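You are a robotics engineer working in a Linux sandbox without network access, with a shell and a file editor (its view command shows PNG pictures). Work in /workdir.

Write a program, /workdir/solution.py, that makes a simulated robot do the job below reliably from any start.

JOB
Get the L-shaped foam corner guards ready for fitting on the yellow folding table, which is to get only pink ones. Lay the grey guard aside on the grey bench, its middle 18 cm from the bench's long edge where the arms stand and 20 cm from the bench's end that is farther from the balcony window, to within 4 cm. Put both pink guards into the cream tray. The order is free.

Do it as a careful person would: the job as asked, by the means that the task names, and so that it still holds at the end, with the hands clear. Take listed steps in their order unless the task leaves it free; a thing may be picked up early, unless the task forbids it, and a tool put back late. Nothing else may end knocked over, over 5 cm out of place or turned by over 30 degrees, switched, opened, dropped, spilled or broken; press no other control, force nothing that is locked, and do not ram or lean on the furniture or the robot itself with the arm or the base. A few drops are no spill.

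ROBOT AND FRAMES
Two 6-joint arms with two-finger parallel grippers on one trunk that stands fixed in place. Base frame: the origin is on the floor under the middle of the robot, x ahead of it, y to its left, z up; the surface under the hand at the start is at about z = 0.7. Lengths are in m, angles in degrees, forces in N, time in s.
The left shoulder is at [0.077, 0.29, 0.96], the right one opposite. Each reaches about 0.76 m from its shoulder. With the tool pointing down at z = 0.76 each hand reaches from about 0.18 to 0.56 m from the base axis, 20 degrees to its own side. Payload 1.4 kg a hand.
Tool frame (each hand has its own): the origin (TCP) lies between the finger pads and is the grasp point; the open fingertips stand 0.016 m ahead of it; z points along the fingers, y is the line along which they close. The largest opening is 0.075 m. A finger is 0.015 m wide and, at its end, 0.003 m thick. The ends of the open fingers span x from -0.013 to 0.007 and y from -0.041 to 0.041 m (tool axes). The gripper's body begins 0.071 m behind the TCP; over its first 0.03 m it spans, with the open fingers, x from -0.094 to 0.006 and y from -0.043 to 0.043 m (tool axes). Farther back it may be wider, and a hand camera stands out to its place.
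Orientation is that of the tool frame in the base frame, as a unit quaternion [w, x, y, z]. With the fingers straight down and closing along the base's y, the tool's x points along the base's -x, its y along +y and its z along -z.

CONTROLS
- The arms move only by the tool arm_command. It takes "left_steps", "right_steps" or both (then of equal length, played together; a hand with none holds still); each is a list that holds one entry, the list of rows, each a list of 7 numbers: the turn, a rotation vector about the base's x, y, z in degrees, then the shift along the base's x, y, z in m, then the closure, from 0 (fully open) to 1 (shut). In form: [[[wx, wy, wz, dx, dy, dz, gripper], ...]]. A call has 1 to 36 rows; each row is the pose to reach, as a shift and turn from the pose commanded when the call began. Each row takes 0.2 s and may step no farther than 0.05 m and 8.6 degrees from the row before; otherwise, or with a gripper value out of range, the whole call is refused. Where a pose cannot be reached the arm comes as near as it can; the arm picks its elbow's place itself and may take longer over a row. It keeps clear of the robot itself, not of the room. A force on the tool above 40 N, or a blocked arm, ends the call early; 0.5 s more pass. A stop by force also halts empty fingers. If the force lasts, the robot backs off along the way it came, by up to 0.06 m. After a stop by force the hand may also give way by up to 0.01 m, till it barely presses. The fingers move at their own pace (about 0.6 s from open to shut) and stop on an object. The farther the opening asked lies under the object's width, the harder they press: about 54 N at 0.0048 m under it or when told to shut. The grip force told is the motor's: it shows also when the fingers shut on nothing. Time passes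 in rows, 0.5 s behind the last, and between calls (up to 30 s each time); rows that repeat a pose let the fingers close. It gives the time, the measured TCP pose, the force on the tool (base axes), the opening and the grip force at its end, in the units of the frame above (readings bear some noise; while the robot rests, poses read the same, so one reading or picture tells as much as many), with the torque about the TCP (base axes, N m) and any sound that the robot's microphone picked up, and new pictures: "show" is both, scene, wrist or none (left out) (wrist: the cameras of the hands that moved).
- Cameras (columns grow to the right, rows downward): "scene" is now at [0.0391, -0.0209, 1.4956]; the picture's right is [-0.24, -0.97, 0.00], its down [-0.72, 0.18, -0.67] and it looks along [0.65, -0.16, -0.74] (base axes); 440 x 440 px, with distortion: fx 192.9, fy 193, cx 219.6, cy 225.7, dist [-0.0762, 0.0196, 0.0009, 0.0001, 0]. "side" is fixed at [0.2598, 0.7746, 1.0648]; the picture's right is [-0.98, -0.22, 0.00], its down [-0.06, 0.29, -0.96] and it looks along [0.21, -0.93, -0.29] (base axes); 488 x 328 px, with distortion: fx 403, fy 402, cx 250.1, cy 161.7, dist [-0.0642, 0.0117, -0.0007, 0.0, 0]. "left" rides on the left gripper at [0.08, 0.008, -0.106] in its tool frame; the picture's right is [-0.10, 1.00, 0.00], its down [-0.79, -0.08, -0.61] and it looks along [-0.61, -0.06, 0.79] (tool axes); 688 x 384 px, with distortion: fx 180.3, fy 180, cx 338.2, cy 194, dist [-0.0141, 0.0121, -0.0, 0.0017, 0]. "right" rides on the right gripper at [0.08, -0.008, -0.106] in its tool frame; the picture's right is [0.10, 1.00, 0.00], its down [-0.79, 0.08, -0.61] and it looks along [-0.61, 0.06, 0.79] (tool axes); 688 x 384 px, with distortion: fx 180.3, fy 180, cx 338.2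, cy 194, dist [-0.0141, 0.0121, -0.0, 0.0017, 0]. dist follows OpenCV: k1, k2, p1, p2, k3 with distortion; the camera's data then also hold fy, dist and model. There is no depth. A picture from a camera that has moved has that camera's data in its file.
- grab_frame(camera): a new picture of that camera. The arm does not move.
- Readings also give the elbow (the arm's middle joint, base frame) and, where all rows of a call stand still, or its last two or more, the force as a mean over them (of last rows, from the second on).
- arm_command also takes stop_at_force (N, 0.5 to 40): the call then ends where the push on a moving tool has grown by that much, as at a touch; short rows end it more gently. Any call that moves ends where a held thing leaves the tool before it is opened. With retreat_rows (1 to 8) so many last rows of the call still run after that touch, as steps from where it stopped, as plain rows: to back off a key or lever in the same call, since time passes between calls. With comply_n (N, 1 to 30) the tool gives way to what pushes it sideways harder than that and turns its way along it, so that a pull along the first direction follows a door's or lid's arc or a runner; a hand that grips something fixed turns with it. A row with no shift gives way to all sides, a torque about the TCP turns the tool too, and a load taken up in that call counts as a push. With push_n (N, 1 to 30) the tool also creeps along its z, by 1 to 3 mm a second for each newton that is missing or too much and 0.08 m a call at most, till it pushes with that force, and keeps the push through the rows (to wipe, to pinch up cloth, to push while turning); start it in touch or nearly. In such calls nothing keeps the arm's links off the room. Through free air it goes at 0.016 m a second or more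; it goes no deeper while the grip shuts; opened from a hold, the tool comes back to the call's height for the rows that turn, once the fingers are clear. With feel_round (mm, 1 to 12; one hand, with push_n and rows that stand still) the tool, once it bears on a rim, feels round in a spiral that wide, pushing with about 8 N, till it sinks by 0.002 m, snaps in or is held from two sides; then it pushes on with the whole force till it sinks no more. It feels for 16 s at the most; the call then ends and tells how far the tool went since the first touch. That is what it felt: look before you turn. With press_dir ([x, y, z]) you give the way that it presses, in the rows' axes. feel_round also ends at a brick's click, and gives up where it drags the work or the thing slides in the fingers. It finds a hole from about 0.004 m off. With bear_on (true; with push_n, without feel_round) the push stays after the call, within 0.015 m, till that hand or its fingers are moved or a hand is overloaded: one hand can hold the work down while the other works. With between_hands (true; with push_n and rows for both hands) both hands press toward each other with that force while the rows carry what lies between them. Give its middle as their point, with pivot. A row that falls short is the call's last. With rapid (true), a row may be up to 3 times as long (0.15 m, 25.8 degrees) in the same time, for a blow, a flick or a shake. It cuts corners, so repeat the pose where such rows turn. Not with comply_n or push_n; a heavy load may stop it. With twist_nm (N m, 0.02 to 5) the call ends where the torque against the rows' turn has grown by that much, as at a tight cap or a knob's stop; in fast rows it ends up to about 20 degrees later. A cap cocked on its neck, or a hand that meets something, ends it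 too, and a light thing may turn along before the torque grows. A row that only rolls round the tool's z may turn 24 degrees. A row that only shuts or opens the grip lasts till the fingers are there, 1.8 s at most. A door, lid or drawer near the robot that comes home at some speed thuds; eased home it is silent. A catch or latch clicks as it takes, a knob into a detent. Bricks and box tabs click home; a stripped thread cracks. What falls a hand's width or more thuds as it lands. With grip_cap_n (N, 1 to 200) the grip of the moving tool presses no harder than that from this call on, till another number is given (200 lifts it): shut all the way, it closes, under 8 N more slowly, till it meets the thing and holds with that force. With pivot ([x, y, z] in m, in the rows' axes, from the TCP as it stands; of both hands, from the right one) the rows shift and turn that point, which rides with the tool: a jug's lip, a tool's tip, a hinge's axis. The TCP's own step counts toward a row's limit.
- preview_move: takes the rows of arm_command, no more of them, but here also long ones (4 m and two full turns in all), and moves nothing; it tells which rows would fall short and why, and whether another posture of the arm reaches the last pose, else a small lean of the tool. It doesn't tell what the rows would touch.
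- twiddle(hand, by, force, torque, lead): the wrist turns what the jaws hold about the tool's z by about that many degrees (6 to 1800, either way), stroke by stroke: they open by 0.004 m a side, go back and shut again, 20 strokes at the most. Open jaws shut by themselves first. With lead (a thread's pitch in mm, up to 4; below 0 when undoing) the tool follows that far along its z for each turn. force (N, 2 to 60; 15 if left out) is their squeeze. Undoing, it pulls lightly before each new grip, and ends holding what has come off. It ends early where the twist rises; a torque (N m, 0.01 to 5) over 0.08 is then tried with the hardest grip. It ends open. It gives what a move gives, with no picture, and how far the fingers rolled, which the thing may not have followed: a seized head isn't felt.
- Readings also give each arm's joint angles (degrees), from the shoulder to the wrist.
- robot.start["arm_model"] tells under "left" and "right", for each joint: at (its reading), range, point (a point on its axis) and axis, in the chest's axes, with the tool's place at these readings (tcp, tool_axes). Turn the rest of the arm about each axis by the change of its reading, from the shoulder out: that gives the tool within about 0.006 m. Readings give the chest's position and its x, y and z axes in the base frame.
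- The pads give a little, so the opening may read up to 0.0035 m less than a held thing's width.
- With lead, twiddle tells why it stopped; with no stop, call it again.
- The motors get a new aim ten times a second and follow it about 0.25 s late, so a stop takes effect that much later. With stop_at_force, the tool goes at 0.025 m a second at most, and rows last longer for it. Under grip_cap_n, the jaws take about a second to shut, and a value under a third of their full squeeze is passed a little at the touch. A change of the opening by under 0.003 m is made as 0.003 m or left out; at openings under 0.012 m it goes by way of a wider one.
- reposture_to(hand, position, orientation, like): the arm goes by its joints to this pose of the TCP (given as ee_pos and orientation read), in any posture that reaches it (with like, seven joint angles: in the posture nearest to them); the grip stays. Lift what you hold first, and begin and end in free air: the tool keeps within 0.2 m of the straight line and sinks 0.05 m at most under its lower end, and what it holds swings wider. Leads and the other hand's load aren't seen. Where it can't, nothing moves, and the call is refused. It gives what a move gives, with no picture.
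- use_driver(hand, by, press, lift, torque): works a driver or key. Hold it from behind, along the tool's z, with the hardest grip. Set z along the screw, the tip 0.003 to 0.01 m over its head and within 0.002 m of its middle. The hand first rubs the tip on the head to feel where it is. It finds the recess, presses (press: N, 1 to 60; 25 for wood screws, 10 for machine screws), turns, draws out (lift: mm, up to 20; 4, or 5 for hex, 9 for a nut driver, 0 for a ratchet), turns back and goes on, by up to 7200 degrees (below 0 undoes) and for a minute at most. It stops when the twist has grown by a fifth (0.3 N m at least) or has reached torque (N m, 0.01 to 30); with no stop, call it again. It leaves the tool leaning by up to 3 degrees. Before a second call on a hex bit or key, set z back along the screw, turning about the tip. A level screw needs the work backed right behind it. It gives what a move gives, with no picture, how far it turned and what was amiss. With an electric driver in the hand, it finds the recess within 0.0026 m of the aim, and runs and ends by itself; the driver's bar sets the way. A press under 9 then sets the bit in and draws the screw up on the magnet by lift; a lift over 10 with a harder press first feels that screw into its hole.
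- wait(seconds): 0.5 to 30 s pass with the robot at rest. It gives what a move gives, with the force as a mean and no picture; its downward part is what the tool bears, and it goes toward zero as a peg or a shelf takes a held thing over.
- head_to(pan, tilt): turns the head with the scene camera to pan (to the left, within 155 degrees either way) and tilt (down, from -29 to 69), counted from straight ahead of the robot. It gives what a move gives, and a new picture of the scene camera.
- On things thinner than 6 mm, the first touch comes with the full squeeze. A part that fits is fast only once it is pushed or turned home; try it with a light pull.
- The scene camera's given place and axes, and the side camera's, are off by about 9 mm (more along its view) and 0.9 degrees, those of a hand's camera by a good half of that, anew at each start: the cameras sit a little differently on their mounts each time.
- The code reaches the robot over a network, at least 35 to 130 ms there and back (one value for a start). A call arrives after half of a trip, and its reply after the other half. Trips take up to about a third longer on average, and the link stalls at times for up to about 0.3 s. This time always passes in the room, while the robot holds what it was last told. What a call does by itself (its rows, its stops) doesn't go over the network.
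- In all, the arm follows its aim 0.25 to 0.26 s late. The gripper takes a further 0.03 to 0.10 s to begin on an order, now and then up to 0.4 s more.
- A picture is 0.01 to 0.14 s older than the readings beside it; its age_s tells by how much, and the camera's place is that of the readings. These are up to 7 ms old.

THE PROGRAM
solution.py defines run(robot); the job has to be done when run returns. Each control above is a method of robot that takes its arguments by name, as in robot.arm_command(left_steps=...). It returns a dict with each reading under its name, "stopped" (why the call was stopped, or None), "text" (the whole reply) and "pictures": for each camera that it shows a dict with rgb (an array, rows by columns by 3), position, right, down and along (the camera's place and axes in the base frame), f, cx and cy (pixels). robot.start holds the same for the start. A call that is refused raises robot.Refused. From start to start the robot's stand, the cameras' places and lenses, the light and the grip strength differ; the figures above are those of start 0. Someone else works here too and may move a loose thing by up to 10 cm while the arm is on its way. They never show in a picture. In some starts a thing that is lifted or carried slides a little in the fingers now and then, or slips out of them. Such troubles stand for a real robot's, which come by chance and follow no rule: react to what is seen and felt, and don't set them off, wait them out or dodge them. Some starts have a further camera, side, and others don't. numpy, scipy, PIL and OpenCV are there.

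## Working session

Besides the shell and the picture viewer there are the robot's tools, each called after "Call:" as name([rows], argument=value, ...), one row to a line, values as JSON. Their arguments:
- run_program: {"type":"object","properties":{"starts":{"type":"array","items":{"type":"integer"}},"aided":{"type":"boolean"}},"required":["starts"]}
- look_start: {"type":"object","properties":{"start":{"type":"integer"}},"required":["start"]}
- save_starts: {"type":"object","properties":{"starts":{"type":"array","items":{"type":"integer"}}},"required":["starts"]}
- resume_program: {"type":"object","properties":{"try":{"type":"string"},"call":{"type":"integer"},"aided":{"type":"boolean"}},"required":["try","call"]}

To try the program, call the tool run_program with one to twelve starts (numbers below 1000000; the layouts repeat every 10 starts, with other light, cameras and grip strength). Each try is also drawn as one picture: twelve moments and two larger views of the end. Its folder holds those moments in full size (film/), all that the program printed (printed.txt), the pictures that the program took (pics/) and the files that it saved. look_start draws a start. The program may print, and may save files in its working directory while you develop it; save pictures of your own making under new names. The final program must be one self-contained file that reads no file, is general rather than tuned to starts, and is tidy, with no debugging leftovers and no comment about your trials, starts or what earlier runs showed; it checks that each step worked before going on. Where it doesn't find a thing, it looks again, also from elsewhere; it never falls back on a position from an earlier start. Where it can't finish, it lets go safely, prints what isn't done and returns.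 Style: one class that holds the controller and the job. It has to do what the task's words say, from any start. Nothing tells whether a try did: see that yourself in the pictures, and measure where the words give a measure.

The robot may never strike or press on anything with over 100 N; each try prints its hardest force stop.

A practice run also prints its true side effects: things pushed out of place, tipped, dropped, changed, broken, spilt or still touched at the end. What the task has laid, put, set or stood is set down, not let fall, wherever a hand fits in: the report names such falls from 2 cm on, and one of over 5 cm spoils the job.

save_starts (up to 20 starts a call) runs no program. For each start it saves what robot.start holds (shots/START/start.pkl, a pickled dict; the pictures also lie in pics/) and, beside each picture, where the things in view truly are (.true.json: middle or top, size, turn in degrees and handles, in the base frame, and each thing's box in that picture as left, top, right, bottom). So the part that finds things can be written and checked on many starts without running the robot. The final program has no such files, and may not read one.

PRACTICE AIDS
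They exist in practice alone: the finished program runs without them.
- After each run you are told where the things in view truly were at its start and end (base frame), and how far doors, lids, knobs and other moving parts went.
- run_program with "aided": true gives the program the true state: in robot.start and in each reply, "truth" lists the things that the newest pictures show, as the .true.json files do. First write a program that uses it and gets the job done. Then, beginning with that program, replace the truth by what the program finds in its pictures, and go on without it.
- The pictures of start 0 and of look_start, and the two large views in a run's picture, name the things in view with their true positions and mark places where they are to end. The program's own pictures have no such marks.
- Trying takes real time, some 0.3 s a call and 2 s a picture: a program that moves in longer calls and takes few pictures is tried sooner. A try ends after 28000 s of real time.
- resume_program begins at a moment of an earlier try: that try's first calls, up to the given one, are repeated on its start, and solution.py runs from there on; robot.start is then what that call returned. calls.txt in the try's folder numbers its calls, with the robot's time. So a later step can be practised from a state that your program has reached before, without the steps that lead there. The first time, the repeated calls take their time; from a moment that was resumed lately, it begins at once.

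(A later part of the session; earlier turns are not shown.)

```bash
cd /workdir && sed -n 330,700p dev/core.py
```

```text
        pixels = self.flat_pixels(view, [0, 0, turn], xs[edge + 3:edge + width - 3], ys)
        lanes = np.array([lane.mean(1) for lane in np.array_split(self.sample(yellow, pixels), 8, axis=1)])
        steps = sum(ndimage.correlate1d(lanes, np.r_[np.ones(n), 0, -np.ones(n)] / n, axis=1, mode="nearest") for n in (5, 30))
        seen = ndimage.minimum_filter1d(self.sample(view["seen"], pixels).min(1), 61)
        end = (np.sort(steps, 0)[:2].mean(0) * seen).argmax()
        return np.r_[self.to_world([0, 0, turn], np.array([[xs[edge], ys[end]]]))[0], turn]

    @staticmethod
    def bench_outline(_pose):
        corners = np.array([[-1, 1, 0], [-1, -1, 0], [1, -1, 0], [1, 1, 0]]) * np.r_[BENCH / 2, 0]
        sides = zip(corners, np.roll(corners, -1, 0), (70, 35, 70, 20), (LIGHT, -3 * YELLOW, -LIGHT, -LIGHT))
        rows = [(start + share * (end - start), end - start, mix)
                for start, end, count, mix in sides for share in np.linspace(0.04, 0.96, count)]
        return *(np.array(column) for column in zip(*rows)), 0

    def spot(self, view, shape, kind, frame, span, turns):
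        """Search a whole region for a thing: how well it stands out, and its pose."""
        score, pose = self.search(view, shape, kind, frame, span, turns)
        quality, pose, _ = self.fit(view, pose, self.outline(view, shape, kind), (0.03, 0.03, 0.3, 0, 0, 0), 2)
        return min(score, quality + 0.15), pose

    def find_things(self, quality, bench, view):
        """Add what a view, levelled on the bench's outline, shows to the things that are still missing."""
        if quality < 0.55:
            return
        if self.bench is None:
            self.bench = bench
        view = self.add_features(dict(view, eye=view["eye"] + (self.bench - bench) * [1, 1, 0]))
        bench = np.r_[self.bench[:2], bench[2]]
        dull, tray_shape = self.masked(view, ~view["pink"]), self.box_shape(TRAY, RIM)
        if self.tray is None:
            score, tray = self.spot(dull, tray_shape, "tray", bench, (0.1, 0.5), np.radians(np.arange(-90, 90, 6)))
            if score < 0.55:
                return
            self.tray = tray
        while len(self.pinks) < 2:
            score, pink = self.spot(self.without(view, self.pinks), self.guard_shape, "pink", bench, BENCH / 2 + 0.02, AROUND)
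            if score < 0.45 or any(self.apart(pink, other) < 0.025 for other in self.pinks):
                break
            self.pinks.append(pink)
        if self.grey is None:
            inside = self.masked(dull, self.silhouette(view, tray_shape, self.tray, 0))
            outside = self.masked(dull, self.silhouette(view, self.box_shape(BENCH - 0.015, 0), bench, 0)
                                  & ~self.silhouette(view, tray_shape, self.tray, 2))
            score, grey = max(self.spot(inside, self.guard_shape, "grey in tray", self.tray, TRAY / 2 - 0.015, AROUND),
                              self.spot(outside, self.guard_shape, "grey", bench, BENCH / 2, AROUND), key=lambda found: found[0])
            self.grey = grey if score > 0.55 else None

    def look_with_head(self, pan, tilt):
        self.reading = self.robot.head_to(pan=pan, tilt=tilt)
        view = self.make_view(self.reading["pictures"]["scene"], self.head_offset)
        corner = self.find_bench_corner(view)
        bench = np.r_[self.to_world(corner, BENCH[None] / 2)[0], corner[2]]
        self.find_things(*self.fit(view, bench, self.bench_outline, (0.03, 0.03, 0.1, 0.012, 0.012, 0.012), 5))

    def look_with_hand(self, hand, along):
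        """Look from a hand at the stretch of the bench below it."""
        stretch = np.r_[self.to_world(self.bench, np.array([[0, along]]))[0], self.bench[2]]
        place = self.stand(stretch, np.array([[-0.04, 0, 0.2]]))[0]
        self.move(hand, [(place, self.tool_axes(stretch[2], 30))], 0.045, show="wrist")
        quality, bench, view = self.scan(self.hand_view(hand), self.bench, self.bench_outline, (0.008, 0.008, 0.04, 0.006, 0.04, 0.04))
        self.find_things(quality, bench, self.masked(view, self.silhouette(view, self.box_shape((BENCH[0], 0.4), 0.05), stretch, 0)))
        self.park(hand)

    def survey(self):
        """With both hands out of the way, find everything afresh, from other viewpoints while something is missing."""
        for hand in self.arms:
            self.park(hand)
        self.bench = self.tray = self.grey = None
        self.pinks = []
        for pan, tilt in HEAD_VIEWS:
            if len(self.guards()) < 3:
                self.look_with_head(pan, tilt)
        for hand, along in HAND_VIEWS:
            if len(self.guards()) < 3 and self.bench is not None:
                self.look_with_hand(hand, along)

    # The hand cameras

    def calibrate(self, hand):
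        """Find how the camera sits on the hand, from its own fingertips seen against the light cloth."""
        side = 1 if hand == "left" else -1
        self.gap[hand] = PICK_OPEN
        self.mount[hand] = np.zeros(3)
        for back, heading in ((0.05, 0.1), (0.02, -0.1)):
            place = np.array([self.bench[0] - back, side * 0.1, TOP + 0.2])
            self.move(hand, [(place, self.tool_axes(-side * heading, 30))], 0.045, show="wrist")
            place, axes = self.tool(hand)
            view = self.make_view(self.reading["pictures"][hand], 0)
            upright, origin = np.array([1, -1, -1]), (TOP + FINGERTIP[0, 2]) * UP
            view.update(eye=(view["eye"] - place) @ axes * upright + origin, axes=(axes * upright).T @ view["axes"])
            shape = [finger * upright + origin - TOP * UP for finger in self.finger_pair(hand, FINGERTIP)]
            quality, pose, view = self.scan(view, np.zeros(3), self.outline(view, shape, "fingers"), (0.006, 0.006, 0, 0.007, 0, 0))
            if quality > 0.5:
                self.mount[hand] = -np.r_[pose[:2], view["rise"]] * upright
                return

    def finger_pair(self, hand, finger):
        finger = finger + [0, self.reading[hand + "_opening"] / 2, 0]
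        return [finger, finger * [1, -1, 1]]

    def hand_view(self, hand):
        place, axes = self.tool(hand)
        view = dict(self.make_view(self.reading["pictures"][hand], axes @ self.mount.get(hand, np.zeros(3))), pivot=place)
        return self.masked(view, ~self.cover(view, [place + part @ axes.T for part in self.finger_pair(hand, FINGER) + [PALM]], 4))

    def unhidden_outline(self, view, shape, kind, guess, tray):
        """Like outline, less what the tray's walls hide of a guard that lies at guess."""
        def outline(pose):
            points, tangents = self.contour(view, shape, pose)
            room = self.wall_distance(tray, guess, self.cast(view, self.stand(np.r_[guess[:2], pose[2]], points), TOP + RIM))
            keep = room >= min(0.003, np.median(room))
            return points[keep], tangents[keep], *CONTRAST[kind]
        return outline

    def sight_guard(self, hand, kind, guess, doubt, others, shift=0):
        """The pose of a guard lying flat and the rise of its grip, as this hand has to aim at them, or None."""
        view = self.without(self.hand_view(hand), [other + shift for other in others])
        outlines = [self.unhidden_outline(view, self.tipped_shape(over), kind, guess, self.tray + shift) for over in (0, 1)]
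        fits = [(*self.scan(view, guess, outlines[over], (doubt, doubt, 10 * doubt, 0.006, 0.04, 0.04)), over) for over in (0, 1)]
        quality, pose, view, over = max(fits, key=lambda fit: fit[0])
        return (pose, view["rise"] - 0.004 * over) if quality > 0.55 else None

    def sight_leaning(self, hand, kind, guess, others):
        """Like sight_guard for a guard that leans on something: leg 1 is its upper leg, to be taken above the tray's rim."""
        view = self.add_features(self.without(self.hand_view(hand), others))
        shapes = [self.tipped_shape(over, tilt, way) for over in (0, 1) for tilt in np.radians([25, 55]) for way in AROUND[::3]]
        found = [(*self.search(view, shape, kind, guess, (0.035, 0.035), AROUND), shape) for shape in shapes]
        fits = [(*self.scan(view, pose, self.outline(view, shape, kind), (0.004, 0.004, 0.1, 0.006, 0.04, 0.04)), shape)
                for _, pose, shape in sorted(found, key=lambda option: -option[0])[:6]]
        quality, pose, view, shape = max(fits, key=lambda fit: fit[0])
        if quality < 0.5:
            return None
        root, tip = max((self.stand(pose, leg).reshape(2, -1, 3).mean(1) for leg in shape), key=lambda ends: ends[1, 2])
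        held, turn = 0.25 * root + 0.75 * tip, np.arctan2(tip[1] - root[1], tip[0] - root[0]) - np.pi / 4
        place = held[:2] - self.to_world([0, 0, turn], GRIP_AT[None])[0]
        return np.r_[place, turn], view["rise"] + max(held[2] - TOP - TALL / 2, OVER_RIM)

    def sight_tray(self, hand, guess, held, others):
        """The tray's pose as this hand has to aim at it while it holds a guard, or None if it is not near the guess."""
        view = self.without(self.hand_view(hand), others)
        lifted = self.tool(hand)[0][2] - TOP - GRIP_HEIGHT
        view = self.masked(view, ~self.silhouette(view, [part + lifted * UP for part in self.guard_shape], held, 8))
        outline = self.outline(view, self.box_shape(TRAY, RIM), "tray")
        fits = [self.scan(view, guess + [x, y, 0], outline, (0.01, 0.01, 0.04, 0.005, 0.04, 0.04))
                for x in (0, -0.055, 0.055) for y in (0, -0.055, 0.055)]
        quality, pose, _ = fits[0]
        rival = max((fit[0] for fit in fits if self.apart(fit[1], pose) > 0.02), default=0)
        return pose if quality > max(0.6, rival) and self.apart(pose, guess) < 0.03 else None

    # Reach

    @staticmethod
    def arm_geometry(start, hand):
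        model = start["arm_model"][hand]
        point, axis = np.array(model["point"]) + start["chest position"], np.array(model["axis"])
        wrist = point[5] + axis[5] * ((point[6] - point[5]) @ axis[5])
        fore, link = point[4] - point[3], wrist - point[4]
        bend = np.arccos(fore @ link / np.linalg.norm(fore) / np.linalg.norm(link))
        return dict(
            base=np.r_[point[0, :2], point[1, 2]], shoulder=np.linalg.norm(point[1, :2] - point[0, :2]),
            upper=np.linalg.norm(point[3] - point[1]), fore=np.linalg.norm(fore), link=np.linalg.norm(link),
            wrist=np.array(model["tool_axes"]) @ (wrist - start["chest position"] - model["tcp"]),
            bend=bend + np.radians(model["range"][4][1] - model["at"][4]), roll=np.radians(model["range"][6][1]))

    @staticmethod
    def tool_axes(heading, lean):
        heading, lean = np.broadcast_arrays(heading, np.radians(lean))
        ahead = np.stack([np.cos(heading), np.sin(heading), np.zeros(heading.shape)], -1)
        c, s = np.cos(lean)[..., None], np.sin(lean)[..., None]
        return np.stack([-c * ahead - s * UP, np.cross(UP, ahead), s * ahead - c * UP], -1)

    def grip_pose(self, pose, grip, lift=0):
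        _, leg, flip, lean = grip
        xy = self.to_world(pose, (GRIP_AT * [1, leg])[None])[..., 0, :]
        place = np.concatenate([xy, np.full(xy.shape[:-1] + (1,), TOP + GRIP_HEIGHT + lift)], -1)
        return place, self.tool_axes(pose[..., 2] + leg * np.pi / 4 + flip * np.pi, lean)

    def reach_margin(self, hand, place, axes):
        """How far, in metres or their like, the arm stays from its full stretch and its wrist's limits."""
        arm = self.arms[hand]
        wrist = place + axes @ arm["wrist"] - arm["base"]
        radius = np.linalg.norm(wrist[..., :2], axis=-1)
        out = wrist * [1, 1, 0] / radius[..., None]
        pitch = np.arctan2(axes[..., 2, 2], (axes[..., 2] * out).sum(-1))
        ahead = radius - arm["shoulder"] - arm["link"] * np.cos(pitch)
        rise = wrist[..., 2] - arm["link"] * np.sin(pitch)
        span = np.hypot(ahead, rise)
        corner = np.arccos(np.clip((span ** 2 + arm["fore"] ** 2 - arm["upper"] ** 2) / (2 * span * arm["fore"]), -1, 1))
        bend = np.arctan2(rise, ahead) - corner - pitch
        side = np.cross(UP, out)
        roll = np.arctan2((axes[..., 0] * side).sum(-1), (axes[..., 1] * side).sum(-1))
        return np.minimum.reduce([arm["upper"] + arm["fore"] - 0.006 - span, span - 0.2,
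                                  0.15 * (arm["bend"] - bend), 0.1 * (arm["roll"] - np.abs(roll))])

    def grip_margin(self, pose, grip):
        return np.minimum(*[self.reach_margin(grip[0], *self.grip_pose(pose, grip, lift)) for lift in (0, CARRY)])

    # Planning

    def clearance(self, poses, points, others):
        spots = self.to_world(poses, points)
        gaps = [self.wall_distance(self.tray, poses, spots)] + [self.guard_distance(other, spots) for other in others]
        return np.minimum.reduce(gaps).min(-1)

    def pose_grid(self, frame, xs, ys, turns=24):
        grid = np.stack(np.meshgrid(xs, ys, np.arange(turns) * 2 * np.pi / turns), -1).reshape(-1, 3)
        return np.c_[self.to_world(frame, grid[:, :2]), grid[:, 2] + frame[2]]

    def tray_spots(self, others):
        """Free poses in the tray and their merit; the first guard keeps to one side to leave room."""
        poses = self.pose_grid(self.tray, np.arange(-0.045, 0.046, 0.005), np.arange(-0.055, 0.056, 0.005))
        room = self.clearance(poses, self.guard_outline, others)
        keep = (self.box_distance(self.tray, TRAY, self.to_world(poses, self.guard_outline)).max(-1) < 0) & (room > 0.004)
        first = not any(self.in_tray(other) for other in others)
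        merit = 4 * np.minimum(room, 0.015) + (0.6 * self.apart(poses, self.tray) if first else np.minimum(room, 0.03))
        return poses[keep], merit[keep]

    def open_room(self, poses, others):
        """How far a guard at these poses keeps from the other guards and outside the tray."""
        outside = self.box_distance(self.tray, TRAY, self.to_world(poses, self.guard_outline)).min(-1)
        return np.minimum(self.clearance(poses, self.guard_outline, others), outside)

    def bench_spots(self, poses, others):
        inside = -self.box_distance(self.bench, BENCH, self.to_world(poses, self.guard_outline)).max(-1)
        room = np.minimum(self.open_room(poses, others), inside - 0.015)
        return poses[room > 0.005], room[room > 0.005]

    def relay_spots(self, guard, others):
        grid = self.pose_grid(self.bench, np.arange(-0.09, 0.091, 0.015), np.arange(-0.5, 0.5, 0.02), 12)
        poses, room = self.bench_spots(grid, others)
        return poses, np.minimum(room, 0.04) - 0.02 * self.apart(poses, guard)

    def aside_spots(self, others):
        offsets = np.arange(-0.025, 0.026, 0.005)
        poses, room = self.bench_spots(self.pose_grid(self.aside(), offsets, offsets), others)
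        miss = self.apart(poses, self.aside())
        keep = miss < ASIDE_TOLERANCE - 0.002
        return poses[keep], 2 * (np.minimum(room, 0.015) - miss)[keep]

    def finger_marks(self, grip, gap, depth=1.0):
        """Where the fingers stand round a guard, in its frame, with this share of their tapered ends let down."""
        place, axes = self.grip_pose(np.zeros(3), grip)
        finger = np.vstack([FINGERTIP[:3], FINGERTIP[:3] + depth * (FINGERTIP[3:] - FINGERTIP[:3])]) + [0, gap / 2, 0]
        return (place + np.vstack([finger, finger * [1, -1, 1]]) @ axes.T)[:, :2]

    def ease(self, poses, grip, gap, others):
        """Merit of a grip at these poses: reach to spare and room for the fingers."""
        room = self.clearance(poses, self.finger_marks(grip, gap), others)
        reach = self.grip_margin(poses, grip)
        return np.where(reach > 0, np.minimum(reach, 0.025) + 2 * np.minimum(room, 0.015), -np.inf)

    def pick_ease(self, poses, grip, others):
        cost = LEAN_COST[grip[3]] + 0.005 * grip[2] + 0.02 * self.failed[1:].count(grip[:2])
        return self.ease(poses, grip, PICK_OPEN, others) - cost

    def best_spot(self, spots, grip, guard, others):
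        poses, merit = spots
        if not len(poses):
            return -np.inf, None
        turn = self.turned(poses, guard)
        score = np.where(turn < 1.9, merit + self.ease(poses, grip, DROP_OPEN, others) - 0.004 * turn, -np.inf)
        return score.max(), poses[score.argmax()]

    def best_move(self, guard, spots, grips, others):
        """The best way to set a guard on one of the spots with a single grip, as (merit, grip, spot)."""
        moves = [(-np.inf, None, None)]
        for grip in grips:
            ease = self.pick_ease(guard, grip, others)
            if np.isfinite(ease):
                merit, spot = self.best_spot(spots, grip, guard, others)
                moves.append((ease + merit, grip, spot))
        return max(moves, key=lambda move: move[0])

    def plan(self, guard, spots, others):
        """A grip and where to set the guard down: on one of the spots, or on the way there for a better grip."""
        direct = self.best_move(guard, spots, self.grips, others)
        poses, merit = self.relay_spots(guard, others)
        onward = np.max([self.pick_ease(poses, grip, others) + self.best_spot(spots, grip, guard, others)[0] for grip in self.grips], 0)
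        if direct[0] < onward.max() - 0.035:
            better = onward > direct[0] + 0.02
            relay = self.best_move(guard, (poses[better], (onward + merit)[better]), self.grips, others)
            if np.isfinite(relay[0]):
                return relay[1:]
        return direct[1:]

    def route(self, guard, spot, others):
        """The two halves of a carry, as lists of (pose, lift).

        The guard goes high only to pass the rim or another guard, so that elsewhere a slip is no long fall.
        """
        poses = np.linspace(guard, np.r_[spot[:2], np.unwrap([guard[2], spot[2]])[1]], 60)
        tight = np.flatnonzero(self.open_room(poses, others) < 0.018)
        if not len(tight):
            return [(guard, CARRY_LOW)], [(spot, CARRY_LOW)]
        first, last = poses[tight[[0, -1]]]
        before = [(guard, CARRY_LOW), (first, CARRY_LOW)] if tight[0] > 0 else []
        after = [(last, CARRY_LOW), (spot, CARRY_LOW)] if tight[-1] < len(poses) - 1 else []
        return before + [(first, CARRY)], [(last, CARRY)] + after

    # Motion

    def tool(self, hand):
        w, x, y, z = self.reading[hand + "_orientation"]
        return np.array(self.reading[hand + "_ee_pos"]), Rotation.from_quat([x, y, z, w]).as_matrix()

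    def move(self, hand, path, step, **options):
        """Go through the (place, axes) of path in steps of this length; False if the move was stopped."""
        stops = [self.aim[hand]]
        for place, axes in path:
            start, facing = stops[-1]
            turn = Rotation.from_matrix(axes @ facing.T).as_rotvec()
            count = int(np.ceil(max(1, np.linalg.norm(place - start) / step, np.degrees(np.linalg.norm(turn)) / 7)))
            stops += [(start + share * (place - start), Rotation.from_rotvec(share * turn).as_matrix() @ facing)
                      for share in np.arange(1, count) / count] + [(place, axes)]
        return all(self.send(hand, stops[first:first + 35], **options) for first in range(1, len(stops), 35))

    def send(self, hand, stops, **options):
        origin, facing = self.aim[hand]
        rows = [[*Rotation.from_matrix(axes @ facing.T).as_rotvec(degrees=True), *(place - origin), 1 - self.gap[hand] / FULL_OPEN]
                for place, axes in stops + stops[-1:]]
        self.reading = self.robot.arm_command(**{hand + "_steps": [np.array(rows).tolist()]}, **options)
        self.aim[hand] = self.tool(hand) if self.reading["stopped"] else stops[-1]
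        return not self.reading["stopped"]

    def settle(self, hand, place, axes, step=0.015, **options):
        """Move so that the measured tool, which trails its command, comes to the place."""
        return self.move(hand, [(place + self.aim[hand][0] - self.tool(hand)[0], axes)], step, **options)

    def set_gap(self, hand, gap, **options):
        self.gap[hand] = gap
        self.move(hand, [self.aim[hand]] * 2, 1, **options)

    def park(self, hand):
        """Go straight up from among the things, then back to the robot's side."""
        side = 1 if hand == "left" else -1
        home = np.array([0.22, side * 0.55, TOP + 0.25])
        place, axes = self.aim[hand]
        if np.linalg.norm(place - home) < 0.01:
            return
        path = [(home, self.tool_axes(side * np.radians(55), 15))]
        if place[2] < TOP + 0.09:
            self.move(hand, [(np.r_[place[:2], TOP + 0.1], axes)], 0.02)
        if place[2] < TOP + 0.13:
            path.insert(0, (np.r_[place[:2] + 0.12 * (self.arms[hand]["base"] - place)[:2], TOP + 0.14], axes))
        self.move(hand, path, 0.045)

    # The job

    def holding(self, hand):
        lost = "left the tool" in (self.reading["stopped"] or "")
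        return self.gap[hand] == 0 and not lost and HELD[0] < self.reading[hand + "_opening"] < HELD[1]

    def let_go(self, hand, gap):
        self.set_gap(hand, gap)
        if self.reading[hand + "_opening"] < gap - 0.006:
            self.set_gap(hand, gap)

    def hover(self, guard, grip):
        """Bring the open hand over a guard and take a picture."""
        hand = grip[0]
        self.gap[hand] = PICK_OPEN
        place, axes = self.grip_pose(guard, grip)
        back = (self.arms[hand]["base"] - place) * [1, 1, 0]
        back /= np.linalg.norm(back)
        return (self.move(hand, [(place + 0.12 * UP + 0.05 * back, axes)], 0.045)
                and self.move(hand, [(place + 0.08 * UP + 0.02 * back, axes)], 0.03, show="wrist"))

    def close_in(self, kind, guard, grip, others):
        """Come down over a guard, looking twice. Gives what sight_guard gives, or None if it is not where expected."""
        hand = grip[0]
```

```bash
cd /workdir && sed -n 700,1200p dev/core.py; cat dev/wrap.py
```

```text
        hand = grip[0]
        seen = self.sight_guard(hand, kind, guard, 0.018, others)
        if seen is None:
            return None
        pose, rise = seen
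        offset = self.head_offset + (pose - guard) * [1, 1, 0]
        if np.linalg.norm(offset) < 0.045:
            self.head_offset = offset
        if self.apart(pose, guard) > (0.045 if self.failed else 0.025) or self.turned(pose, guard) > 0.6:
            return None
        if self.grip_margin(pose, grip) < -0.004 or not self.settle(hand, *self.grip_pose(pose, grip, 0.038 + rise), show="wrist"):
            return None
        seen = self.sight_guard(hand, kind, pose, 0.006, others, (pose - guard) * [1, 1, 0])
        return seen if seen is not None and self.apart(seen[0], pose) < 0.015 else None

    def line_up(self, pose, grip, rise):
        """Come down to just over the rim in short steps, which take up the joints' friction; True if right above the grip."""
        for _ in range(3):
            for lift in (0.05, 0.04, 0.03, 0.02, 0.012, 0.004):
                place, axes = self.grip_pose(pose, grip, rise + OVER_RIM + lift)
                if not self.settle(grip[0], place, axes):
                    return False
            if self.apart(self.tool(grip[0])[0], place) < 0.0025:
                return True
        return False

    def pick(self, pose, grip, rise):
        """Lower the hand, correct its place once, and close it; it shuts fully only on something as thick as a guard."""
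        hand = grip[0]
        place, axes = self.grip_pose(pose, grip, rise)
        for overshoot in (0, 0.003):
            free = self.settle(hand, place + overshoot * UP, axes)
            miss = np.linalg.norm(self.tool(hand)[0] - place)
            if not (free and 0.004 < miss < 0.013):
                break
        if free and miss < 0.01:
            self.set_gap(hand, PINCH, grip_cap_n=GRIP_FORCE)
            if PINCH + 0.003 < self.reading[hand + "_opening"] < HELD[1]:
                self.gap[hand] = 0
            else:
                self.let_go(hand, PICK_OPEN)
        return self.holding(hand)

    def carry(self, way, grip, rise, shift=0, **options):
        """Take a guard through the (pose, lift) of way; True if it arrives in the fingers."""
        path = [self.grip_pose(pose + shift, grip, rise + lift) for pose, lift in way]
        return self.holding(grip[0]) and self.move(grip[0], path, 0.025, **options) and self.holding(grip[0])

    def set_down(self, pose, grip, rise):
        """Lower the guard in stages and let go; True if it stayed in the fingers all the way down.

        A guard that touches early turns in the fingers, which changes their opening; it is pushed no farther.
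        """
        hand = grip[0]
        level = TOP + GRIP_HEIGHT + rise
        for lift in (max(self.tool(hand)[0][2] - level - 0.025, 0), 0, 0):
            if not self.holding(hand):
                break
            width = self.reading[hand + "_opening"]
            self.settle(hand, *self.grip_pose(pose, grip, lift + rise))
            touched = lift == 0 and abs(self.reading[hand + "_opening"] - width) > 0.003
            if touched or self.tool(hand)[0][2] < level + 0.004:
                break
        arrived = self.holding(hand) and self.tool(hand)[0][2] < level + 0.016
        self.let_go(hand, DROP_OPEN)
        return arrived

    def aim_into_tray(self, hand, spot, shift, others):
        """Where to lower a guard held over its spot in the tray, or None if the tray has to be found anew."""
        tray = self.sight_tray(hand, self.tray + shift, spot + shift, [other + shift for other in others])
        if tray is None:
            return spot + shift if len(self.failed) > 1 else None
        return np.r_[self.to_world(tray, self.to_local(self.tray, spot[None, :2]))[0], spot[2] + tray[2] - self.tray[2]]

    def lay_flat(self, hand, kind, guess, others):
        """Lift a guard off whatever it leans on and lay it on the open bench."""
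        seen = self.sight_leaning(hand, kind, guess, others)
        if seen is None:
            return
        pose, rise = seen
        grips = [grip for grip in self.grips if grip[:2] == (hand, 1)]
        _, grip, spot = self.best_move(pose, self.relay_spots(pose, others), grips, others)
        if grip and self.hover(pose, grip) and self.settle(hand, *self.grip_pose(pose, grip, 0.038 + rise)) and self.pick(pose, grip, rise):
            carried = self.carry([(pose, CARRY)], grip, rise) and self.carry([(spot, CARRY)], grip, rise)
            self.set_down(spot if carried else pose, grip, 0.6 * rise)

    def pull_clear(self, guard, grip, rise, shift, others):
        """Take a crowded guard by its top, with a fingertip in the gap beside it, and draw it into the open."""
        marks, steps = self.finger_marks(grip, PICK_OPEN, 0.4), np.linspace(-1, 1, 31)
        entries, ends = (self.pose_grid(guard, span * steps, span * steps, 1) for span in (0.016, 0.03))
        play = max(self.clearance(guard, self.guard_outline, others), -0.005)
        room = np.minimum(self.clearance(entries, marks, others) - play, self.guard_distance(guard, self.to_world(entries, marks)).min(-1))
        best = np.argmax(np.minimum(room, 0.008) - 0.1 * self.apart(entries, guard))
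        merit = np.minimum(self.clearance(ends, self.guard_outline, others), 0.025) + self.ease(ends, grip, PICK_OPEN, others)
        merit -= 0.1 * self.apart(ends, guard) + np.maximum(self.box_distance(self.bench, BENCH, ends[:, :2]) + 0.05, 0)
        entry, way = entries[best] + shift, ends[merit.argmax()] - guard
        if room[best] > 0 and self.line_up(entry, grip, rise) and self.pick(entry, grip, rise + SHALLOW):
            for pose, lift in ((entry, 0.012), (entry + way, 0.012), (entry + way, 0.002)):
                if self.holding(grip[0]):
                    self.settle(grip[0], *self.grip_pose(pose, grip, rise + SHALLOW + lift), 0.01)
            self.let_go(grip[0], DROP_OPEN)

    def transfer(self, kind, guard, grip, spot, others):
        """Move one guard; True if it was set down on the spot. Whatever goes amiss, the hand ends empty."""
        hand = grip[0]
        if hand not in self.mount:
            self.calibrate(hand)
        if not self.hover(guard, grip):
            return False
        look = "grey in tray" if kind == "grey" and self.box_distance(self.tray, TRAY, guard[:2]) < 0.015 else kind
        seen = self.close_in(look, guard, grip, others)
        if seen is None:
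            if self.failed:
                self.lay_flat(hand, look, guard, others)
            return False
        pose, rise = seen
        shift, into_tray, target = (pose - guard) * [1, 1, 0], self.in_tray(spot), None
        room = self.clearance(pose - shift, self.finger_marks(grip, PICK_OPEN), others)
        if room < 0.006:
            self.pull_clear(pose - shift, grip, rise, shift, others)
            return False
        if not ((room > 0.012 or self.line_up(pose, grip, rise)) and self.pick(pose, grip, rise)):
            return False
        up, over = self.route(pose - shift, spot, others)
        if self.carry(up, grip, rise, shift) and self.carry(over, grip, rise, shift, show="wrist" if into_tray else "none"):
            target = self.aim_into_tray(hand, spot, shift, others) if into_tray else spot + shift
        if target is None:
            self.carry([(pose, CARRY)], grip, rise)
        self.slipped = None if self.set_down(pose if target is None else target, grip, rise) else (kind, others)
        return target is not None and not self.slipped

    def guards(self):
        return self.pinks + ([] if self.grey is None else [self.grey])

    def open_moves(self):
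        """The guards that are not in their places, as (kind, pose), the next to be moved first."""
        moves = [("pink", pink) for pink in sorted(self.pinks, key=lambda pink: self.apart(pink, self.tray)) if not self.in_tray(pink)]
        if self.grey is not None and self.apart(self.grey, self.aside()) > ASIDE_TOLERANCE:
            moves.insert(0, ("grey", self.grey))
        return moves

    def next_move(self):
        """Plan the next move. A guard that slipped is taken up again, wherever it fell, to be set down properly."""
        moves = self.open_moves()
        if len(self.failed) >= PATIENCE:
            moves.reverse()
        elif self.slipped:
            kind, untouched = self.slipped
            fallen = [guard for guard in self.guards() if (guard is self.grey) == (kind == "grey")]
            fallen.sort(key=lambda guard: -min((self.apart(guard, other) for other in untouched), default=0))
            moves = [(kind, guard) for guard in fallen[:1]] + [move for move in moves if not fallen or move[1] is not fallen[0]]
        for kind, guard in moves:
            others = [other for other in self.guards() if other is not guard]
            grip, spot = self.plan(guard, self.aside_spots(others) if kind == "grey" else self.tray_spots(others), others)
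            if grip:
                return kind, guard, grip, spot, others
        return None

    def work(self):
        self.survey()
        for _ in range(ROUNDS):
            move = None if self.tray is None else self.next_move()
            if move is None:
                break
            self.failed = [] if self.transfer(*move) else self.failed + [move[2][:2]]
            self.survey()

    def give_up(self):
        """Set down what a hand still holds, right below it, and draw the hands back."""
        for hand, (place, axes) in self.aim.items():
            if self.gap[hand] == 0:
                self.move(hand, [(np.r_[place[:2], TOP + GRIP_HEIGHT], axes)], 0.015)
                self.let_go(hand, DROP_OPEN)
            self.park(hand)

    def report(self):
        if self.tray is None:
            print("Not done: the bench or the tray was not found.")
            return
        problems = [f"the {kind} guard at {np.round(guard[:2], 2)} is not in its place" for kind, guard in self.open_moves()]
        problems += ["the grey guard was not found"] * (self.grey is None) + ["a pink guard was not found"] * (2 - len(self.pinks))
        problems += ["a guard that slipped was not set down anew"] * bool(self.slipped)
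        print("Not done: " + "; ".join(problems) + "." if problems else "Done: the grey guard lies aside and both pink guards are in the tray.")

    def run(self):
        try:
            self.work()
        except (self.robot.Refused, ValueError, cv2.error) as error:
            print("Stopped early:", error)
            with suppress(self.robot.Refused):
                self.give_up()
        self.report()


def run(robot):
    GuardSorter(robot).run()


# ---- development wrapper ----
import pickle, sys, time as _time
_log = []
_dbg = None


def _p(*a):
    print(*a, file=_dbg, flush=True)


class _Robot:
    def __init__(self, robot):
        self._r = robot
        self.start = robot.start
        self.Refused = robot.Refused

    def __getattr__(self, name):
        def call(**kw):
            stack = []
            f = sys._getframe(1)
            while f and len(stack) < 6:
                if f.f_code.co_name not in ("send", "move", "call", "wrapped", "run", "settle"): stack.append(f.f_code.co_name)
                f = f.f_back
            r = getattr(self._r, name)(**kw)
            tag = "/".join(stack[:2])
            _log.append((tag, dict(r), None))
            for h in ("left", "right"):
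                if h + "_steps" in kw:
                    _p(f"{len(_log):3d} {r['t']:6.1f} {tag:22s}{h:6s}", np.round(r[h + "_ee_pos"], 4), r[h + "_force"], r[h + "_opening"], r[h + "_grip_force"], r["stopped"] or "")
            if name != "arm_command": _p(f"{len(_log):3d} {r['t']:6.1f} {name}", kw)
            extra = [l for l in r["text"].split("\n") if not l.startswith(("t:", "left_", "right_", "chest", "head", "truth")) and "joints allow" not in l]
            if extra: _p("     TEXT", [e[:150] for e in extra])
            if "truth" in r and name == "head_to":
                for t in r["truth"]:
                    if "guard" in t["name"] and "yaw" in t: _p("      truth", t["name"], t.get("centre"), round(t["yaw"] + 90, 1), t["tilt"])
            return r
        return call


def _fmt(x):
    if isinstance(x, np.ndarray) and x.shape == (3,): return f"[{x[0]:.4f} {x[1]:.4f} {np.degrees(x[2]):.1f}]"
    if isinstance(x, (tuple, list)): return "(" + ", ".join(_fmt(y) for y in x) + ")"
    if isinstance(x, dict): return f"rise {1000 * x['rise']:.1f}" if "rise" in x else "{}"
    if isinstance(x, (float, np.floating)): return f"{x:.3f}"
    return str(x)


def _trace(name, show=lambda self, a, r: _fmt(r)):
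    inner = getattr(GuardSorter, name)

    def wrapped(self, *a, **k):
        state = dict(bench=self.bench, tray=self.tray, grey=self.grey, pinks=list(self.pinks), mount=dict(self.mount), offset=self.head_offset, n=len(_log))
        r = inner(self, *a, **k)
        if name in ("sight_guard", "sight_tray", "transfer", "survey"): _events.append((name, state, a, r))
        _p("      >", name, show(self, a, r))
        return r
    setattr(GuardSorter, name, wrapped)


_events = []


def run(robot):
    global _dbg
    _dbg = open("debug.txt", "w")
    _trace("scan")
    _trace("spot", lambda s, a, r: a[2] + " " + _fmt(r))
    _trace("sight_guard", lambda s, a, r: "guess " + _fmt(a[2]) + " -> " + _fmt(r))
    _trace("sight_tray", lambda s, a, r: "guess " + _fmt(a[1]) + " -> " + _fmt(r))
    _trace("sight_leaning", lambda s, a, r: "guess " + _fmt(a[2]) + " -> " + _fmt(r))
    _trace("pull_clear", lambda s, a, r: _fmt(a[0]))
    _trace("line_up", lambda s, a, r: f"{r} aim {np.round(s.grip_pose(a[0], a[1], a[2])[0], 4)}")
    _trace("pick", lambda s, a, r: f"{r} aim {np.round(s.grip_pose(a[0], a[1], a[2])[0], 4)}")
    _trace("calibrate", lambda s, a, r: np.round(s.mount[a[0]] * 1000, 1))
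    _trace("next_move", lambda s, a, r: _fmt(r and r[:4]))
    _trace("transfer", lambda s, a, r: f"slipped {bool(s.slipped)}")
    _trace("survey", lambda s, a, r: f"bench {_fmt(s.bench)} tray {_fmt(s.tray)} grey {_fmt(s.grey)} pinks {_fmt(s.pinks)} offset {np.round(s.head_offset * 1000)}")
    try:
        GuardSorter(_Robot(robot)).run()
    finally:
        pickle.dump([("start", dict(robot.start), None)] + _log, open("log.pkl", "wb"))
        pickle.dump(_events, open("events.pkl", "wb"))
```

View /workdir/start0/pics/000_scene.png

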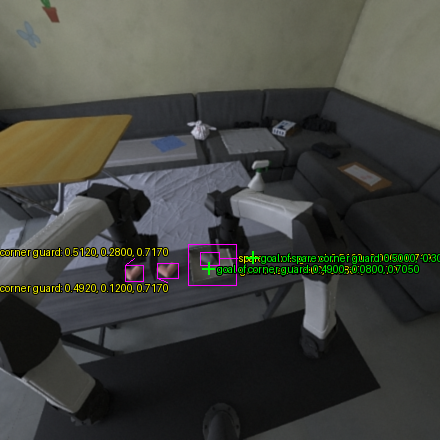

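```bash
cd /workdir && diff dev/final_v7.py dev/core.py; ls runs | tail -20; cat dev/brief.sh; ls runs/041*
```

```text
547a548,552
>     def open_room(self, poses, others):
>         """How far a guard at these poses keeps from the other guards and outside the tray."""
>         outside = self.box_distance(self.tray, TRAY, self.to_world(poses, self.guard_outline)).min(-1)
>         return np.minimum(self.clearance(poses, self.guard_outline, others), outside)
> 
549,552c554,555
<         outline = self.to_world(poses, self.guard_outline)
<         room = np.minimum.reduce([self.clearance(poses, self.guard_outline, others),
<                                   self.box_distance(self.tray, TRAY, outline).min(-1),
<                                   -self.box_distance(self.bench, BENCH, outline).max(-1) - 0.015])
---
>         inside = -self.box_distance(self.bench, BENCH, self.to_world(poses, self.guard_outline)).max(-1)
>         room = np.minimum(self.open_room(poses, others), inside - 0.015)
612a616,629
>     def route(self, guard, spot, others):
>         """The two halves of a carry, as lists of (pose, lift).
> 
>         The guard goes high only to pass the rim or another guard, so that elsewhere a slip is no long fall.
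>         """
>         poses = np.linspace(guard, np.r_[spot[:2], np.unwrap([guard[2], spot[2]])[1]], 60)
>         tight = np.flatnonzero(self.open_room(poses, others) < 0.018)
>         if not len(tight):
>             return [(guard, CARRY_LOW)], [(spot, CARRY_LOW)]
>         first, last = poses[tight[[0, -1]]]
>         before = [(guard, CARRY_LOW), (first, CARRY_LOW)] if tight[0] > 0 else []
>         after = [(last, CARRY_LOW), (spot, CARRY_LOW)] if tight[-1] < len(poses) - 1 else []
>         return before + [(first, CARRY)], [(last, CARRY)] + after
> 
621,638c638,652
<         origin, facing = place, axes = self.aim[hand]
<         rows = []
<         for next_place, next_axes in path:
<             turn = Rotation.from_matrix(next_axes @ axes.T).as_rotvec()
<             count = int(np.ceil(max(1, np.linalg.norm(next_place - place) / step, np.degrees(np.linalg.norm(turn)) / 7)))
<             for share in np.arange(1, count + 1) / count:
<                 total = Rotation.from_rotvec(share * turn) * Rotation.from_matrix(axes @ facing.T)
<                 rows.append([*total.as_rotvec(degrees=True), *(place + share * (next_place - place) - origin),
<                              1 - self.gap[hand] / FULL_OPEN])
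<             place, axes = next_place, next_axes
<         if len(rows) > 35:
<             halfway = (origin + rows[34][3:6], Rotation.from_rotvec(rows[34][:3], degrees=True).as_matrix() @ facing)
<             return self.send(hand, rows[:35], halfway) and self.move(hand, path[-1:], step, **options)
<         return self.send(hand, rows, (place, axes), **options)
< 
<     def send(self, hand, rows, end, **options):
<         self.reading = self.robot.arm_command(**{hand + "_steps": [np.array(rows + rows[-1:]).tolist()]}, **options)
<         self.aim[hand] = self.tool(hand) if self.reading["stopped"] else end
---
>         stops = [self.aim[hand]]
>         for place, axes in path:
>             start, facing = stops[-1]
>             turn = Rotation.from_matrix(axes @ facing.T).as_rotvec()
>             count = int(np.ceil(max(1, np.linalg.norm(place - start) / step, np.degrees(np.linalg.norm(turn)) / 7)))
>             stops += [(start + share * (place - start), Rotation.from_rotvec(share * turn).as_matrix() @ facing)
>                       for share in np.arange(1, count) / count] + [(place, axes)]
>         return all(self.send(hand, stops[first:first + 35], **options) for first in range(1, len(stops), 35))
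> 
>     def send(self, hand, stops, **options):
>         origin, facing = self.aim[hand]
>         rows = [[*Rotation.from_matrix(axes @ facing.T).as_rotvec(degrees=True), *(place - origin), 1 - self.gap[hand] / FULL_OPEN]
>                 for place, axes in stops + stops[-1:]]
>         self.reading = self.robot.arm_command(**{hand + "_steps": [np.array(rows).tolist()]}, **options)
>         self.aim[hand] = self.tool(hand) if self.reading["stopped"] else stops[-1]
666c680,681
<         return self.gap[hand] == 0 and HELD[0] < self.reading[hand + "_opening"] < HELD[1]
---
>         lost = "left the tool" in (self.reading["stopped"] or "")
>         return self.gap[hand] == 0 and not lost and HELD[0] < self.reading[hand + "_opening"] < HELD[1]
728,730c743,746
<     def carry(self, pose, grip, lift, **options):
<         hand = grip[0]
<         return self.holding(hand) and self.move(hand, [self.grip_pose(pose, grip, lift)], 0.025, **options) and self.holding(hand)
---
>     def carry(self, way, grip, rise, shift=0, **options):
>         """Take a guard through the (pose, lift) of way; True if it arrives in the fingers."""
>         path = [self.grip_pose(pose + shift, grip, rise + lift) for pose, lift in way]
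>         return self.holding(grip[0]) and self.move(grip[0], path, 0.025, **options) and self.holding(grip[0])
767c783
<             carried = self.carry(pose, grip, CARRY + rise) and self.carry(spot, grip, CARRY + rise)
---
>             carried = self.carry([(pose, CARRY)], grip, rise) and self.carry([(spot, CARRY)], grip, rise)
782c798,799
<                 self.settle(grip[0], *self.grip_pose(pose, grip, rise + SHALLOW + lift), 0.01)
---
>                 if self.holding(grip[0]):
>                     self.settle(grip[0], *self.grip_pose(pose, grip, rise + SHALLOW + lift), 0.01)
806,808c823,824
<         open_way = not into_tray and self.clearance(np.linspace(guard, spot, 30), self.guard_outline, others).min() > 0.015
<         lift = rise + (CARRY_LOW if open_way else CARRY)
<         if self.carry(pose, grip, lift) and self.carry(spot + shift, grip, lift, show="wrist" if into_tray else "none"):
---
>         up, over = self.route(pose - shift, spot, others)
>         if self.carry(up, grip, rise, shift) and self.carry(over, grip, rise, shift, show="wrist" if into_tray else "none"):
811c827
<             self.carry(pose, grip, lift)
---
>             self.carry([(pose, CARRY)], grip, rise)
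039_start203
039_start204
039_start205
039_start206
039_start207
039_start208
039_start209
040_start200
040_start204
040_start207
041_start14143
041_start145
041_start200
041_start201
041_start202
041_start203
041_start204
041_start205
041_start207
041_start27181
#!/bin/bash
# brief.sh DIR FROM TO : condensed debug log
awk -v a=${2:-0} -v b=${3:-999} '/^ *[0-9]+ +[0-9.]+ /{n=$1} n>=a && n<=b' $1/debug.txt | grep -v -e "> scan" -e "> spot" -e "park/survey" | cut -c1-210
runs/041_start14143:
calls.txt
debug.txt
events.pkl
film
film.png
log.pkl
pics
printed.txt
solution.py

runs/041_start145:
calls.txt
debug.txt
events.pkl
film
film.png
log.pkl
pics
printed.txt
solution.py

runs/041_start200:
calls.txt
debug.txt
events.pkl
film
film.png
log.pkl
pics
printed.txt
solution.py

runs/041_start201:
calls.txt
debug.txt
events.pkl
film
film.png
log.pkl
pics
printed.txt
solution.py

runs/041_start202:
calls.txt
debug.txt
events.pkl
film
film.png
log.pkl
pics
printed.txt
solution.py

runs/041_start203:
calls.txt
debug.txt
events.pkl
film
film.png
log.pkl
pics
printed.txt
solution.py

runs/041_start204:
calls.txt
debug.txt
events.pkl
film
film.png
log.pkl
pics
printed.txt
solution.py

runs/041_start205:
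calls.txt
debug.txt
events.pkl
film
film.png
log.pkl
pics
printed.txt
solution.py

runs/041_start207:
calls.txt
debug.txt
events.pkl
film
film.png
log.pkl
pics
printed.txt
solution.py

runs/041_start27181:
calls.txt
debug.txt
events.pkl
film
film.png
log.pkl
pics
printed.txt
solution.py
```

```bash
cd /workdir && dev/brief.sh runs/041_start145 0 200 | tail -75; cat runs/041_start145/printed.txt
```

```text
 99  243.9 <genexpr>/set_down    left   [ 0.4794 -0.0867  0.7282] [-0.2, 0.3, 1.7] 0.0248 5.0 
100  245.3 <genexpr>/set_gap     left   [ 0.4791 -0.0864  0.7272] [-3.9, 5.1, 1.5] 0.0458 0.2 
      > transfer slipped False
101  247.1 <genexpr>/park        left   [ 0.4744 -0.0805  0.7867] [-0.4, 1.0, -3.3] 0.0458 0.1 
102  251.3 <genexpr>/park        left   [0.2209 0.5475 0.9502] [-1.1, -2.9, -1.7] 0.0458 0.1 
103  252.5 head_to {'pan': -8, 'tilt': 55}
      truth spare corner guard [0.499, -0.329, 0.717] 7.0 90
      truth corner guard [0.203, -0.551, 0.935] -37.0 130
      truth guard tray [0.499, -0.128, 0.717] 0.0 0
      truth corner guard [0.456, -0.085, 0.719] -42.0 90
104  254.6 head_to {'pan': -25, 'tilt': 50}
      truth spare corner guard [0.499, -0.329, 0.717] 7.0 90
      truth corner guard [0.203, -0.551, 0.935] -37.0 130
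      truth guard tray [0.499, -0.128, 0.717] 0.0 0
      truth corner guard [0.456, -0.085, 0.719] -42.0 90
105  256.4 head_to {'pan': 10, 'tilt': 50}
      truth spare corner guard [0.499, -0.329, 0.717] 7.0 90
      truth corner guard [0.203, -0.551, 0.935] -37.0 130
      truth guard tray [0.499, -0.128, 0.717] 0.0 0
      truth corner guard [0.456, -0.085, 0.719] -42.0 90
106  258.0 head_to {'pan': -8, 'tilt': 42}
      truth spare corner guard [0.499, -0.329, 0.717] 7.0 90
      truth corner guard [0.203, -0.551, 0.935] -37.0 130
      truth guard tray [0.499, -0.128, 0.717] 0.0 0
      truth corner guard [0.456, -0.085, 0.719] -42.0 90
107  259.6 head_to {'pan': -8, 'tilt': 66}
      truth spare corner guard [0.499, -0.329, 0.717] 7.0 90
      truth corner guard [0.203, -0.551, 0.935] -37.0 130
      truth guard tray [0.499, -0.128, 0.717] 0.0 0
      truth corner guard [0.456, -0.085, 0.719] -42.0 90
108  262.9 <genexpr>/look_with_handright  [ 0.4295 -0.1421  0.9011] [-4.5, -2.4, -0.9] 0.0462 0.1 
109  266.6 <genexpr>/park        right  [ 0.2169 -0.5471  0.9498] [-3.5, 5.7, -4.3] 0.0462 0.0 
      > survey bench [0.4705 0.0560 0.1] tray [0.5038 -0.1300 0.2] grey [0.5059 -0.3310 8.4] pinks ([0.4636 -0.0890 319.8], [0.6227 -0.1862 349.7]) offset [  1. -11.   0.]
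      > next_move (pink, [0.6227 -0.1862 349.7], (right, 1, 0, 30), [0.5289 -0.1499 0.2])
110  272.7 <genexpr>/hover       right  [ 0.5886 -0.1737  0.8493] [-7.6, -1.9, -0.3] 0.0661 0.0 
111  273.9 <genexpr>/hover       right  [ 0.6197 -0.1669  0.8076] [-8.3, -1.7, 0.5] 0.0661 0.0 
      > sight_guard guess [0.6227 -0.1862 349.7] -> None
      > transfer slipped False
112  278.1 <genexpr>/park        right  [ 0.2205 -0.5483  0.9505] [0.1, 0.7, -0.1] 0.0661 0.0 
113  279.3 head_to {'pan': -8, 'tilt': 55}
      truth spare corner guard [0.499, -0.329, 0.717] 7.0 90
      truth corner guard [0.197, -0.558, 0.934] -36.0 130
      truth guard tray [0.499, -0.128, 0.717] 0.0 0
      truth corner guard [0.456, -0.085, 0.719] -42.0 90
114  281.4 head_to {'pan': -25, 'tilt': 50}
      truth spare corner guard [0.499, -0.329, 0.717] 7.0 90
      truth corner guard [0.197, -0.558, 0.934] -36.0 130
      truth guard tray [0.499, -0.128, 0.717] 0.0 0
      truth corner guard [0.456, -0.085, 0.719] -42.0 90
115  283.2 head_to {'pan': 10, 'tilt': 50}
      truth spare corner guard [0.499, -0.329, 0.717] 7.0 90
      truth corner guard [0.197, -0.558, 0.934] -36.0 130
      truth guard tray [0.499, -0.128, 0.717] 0.0 0
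      truth corner guard [0.456, -0.085, 0.719] -42.0 90
116  284.8 head_to {'pan': -8, 'tilt': 42}
      truth spare corner guard [0.499, -0.329, 0.717] 7.0 90
      truth corner guard [0.197, -0.558, 0.934] -36.0 130
      truth guard tray [0.499, -0.128, 0.717] 0.0 0
      truth corner guard [0.456, -0.085, 0.719] -42.0 90
117  286.4 head_to {'pan': -8, 'tilt': 66}
      truth spare corner guard [0.499, -0.329, 0.717] 7.0 90
      truth corner guard [0.197, -0.558, 0.934] -36.0 130
      truth guard tray [0.499, -0.128, 0.717] 0.0 0
      truth corner guard [0.456, -0.085, 0.719] -42.0 90
118  289.7 <genexpr>/look_with_handright  [ 0.4298 -0.1445  0.902 ] [-3.8, -2.3, -0.3] 0.0661 0.0 
119  293.4 <genexpr>/park        right  [ 0.2192 -0.5458  0.9481] [-2.3, 3.3, -2.0] 0.0661 0.2 
     TEXT ['heard: thud']
120  295.9 <genexpr>/look_with_handright  [ 0.43   -0.3435  0.8988] [-6.8, 1.3, -0.6] 0.0661 0.0 
121  299.1 <genexpr>/park        right  [ 0.2201 -0.5472  0.947 ] [-1.0, 3.3, -1.6] 0.0661 0.0 
122  302.2 <genexpr>/look_with_handleft   [0.4284 0.0544 0.9014] [-2.8, 1.7, 0.1] 0.0458 0.0 
123  306.0 <genexpr>/park        left   [0.2181 0.5473 0.9532] [-2.8, -6.3, -3.5] 0.0458 0.1 
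124  308.6 <genexpr>/look_with_handleft   [0.4286 0.2566 0.8994] [-4.3, 0.8, -0.1] 0.0458 0.1 
125  311.8 <genexpr>/park        left   [0.2202 0.5496 0.9518] [-0.9, -2.0, -1.1] 0.0458 0.0 
      > survey bench [0.4701 0.0553 0.1] tray [0.5035 -0.1299 -0.2] grey [0.5062 -0.3305 8.3] pinks ([0.4631 -0.0903 319.1]) offset [  1. -11.   0.]
      > next_move None
Not done: a pink guard was not found.
```

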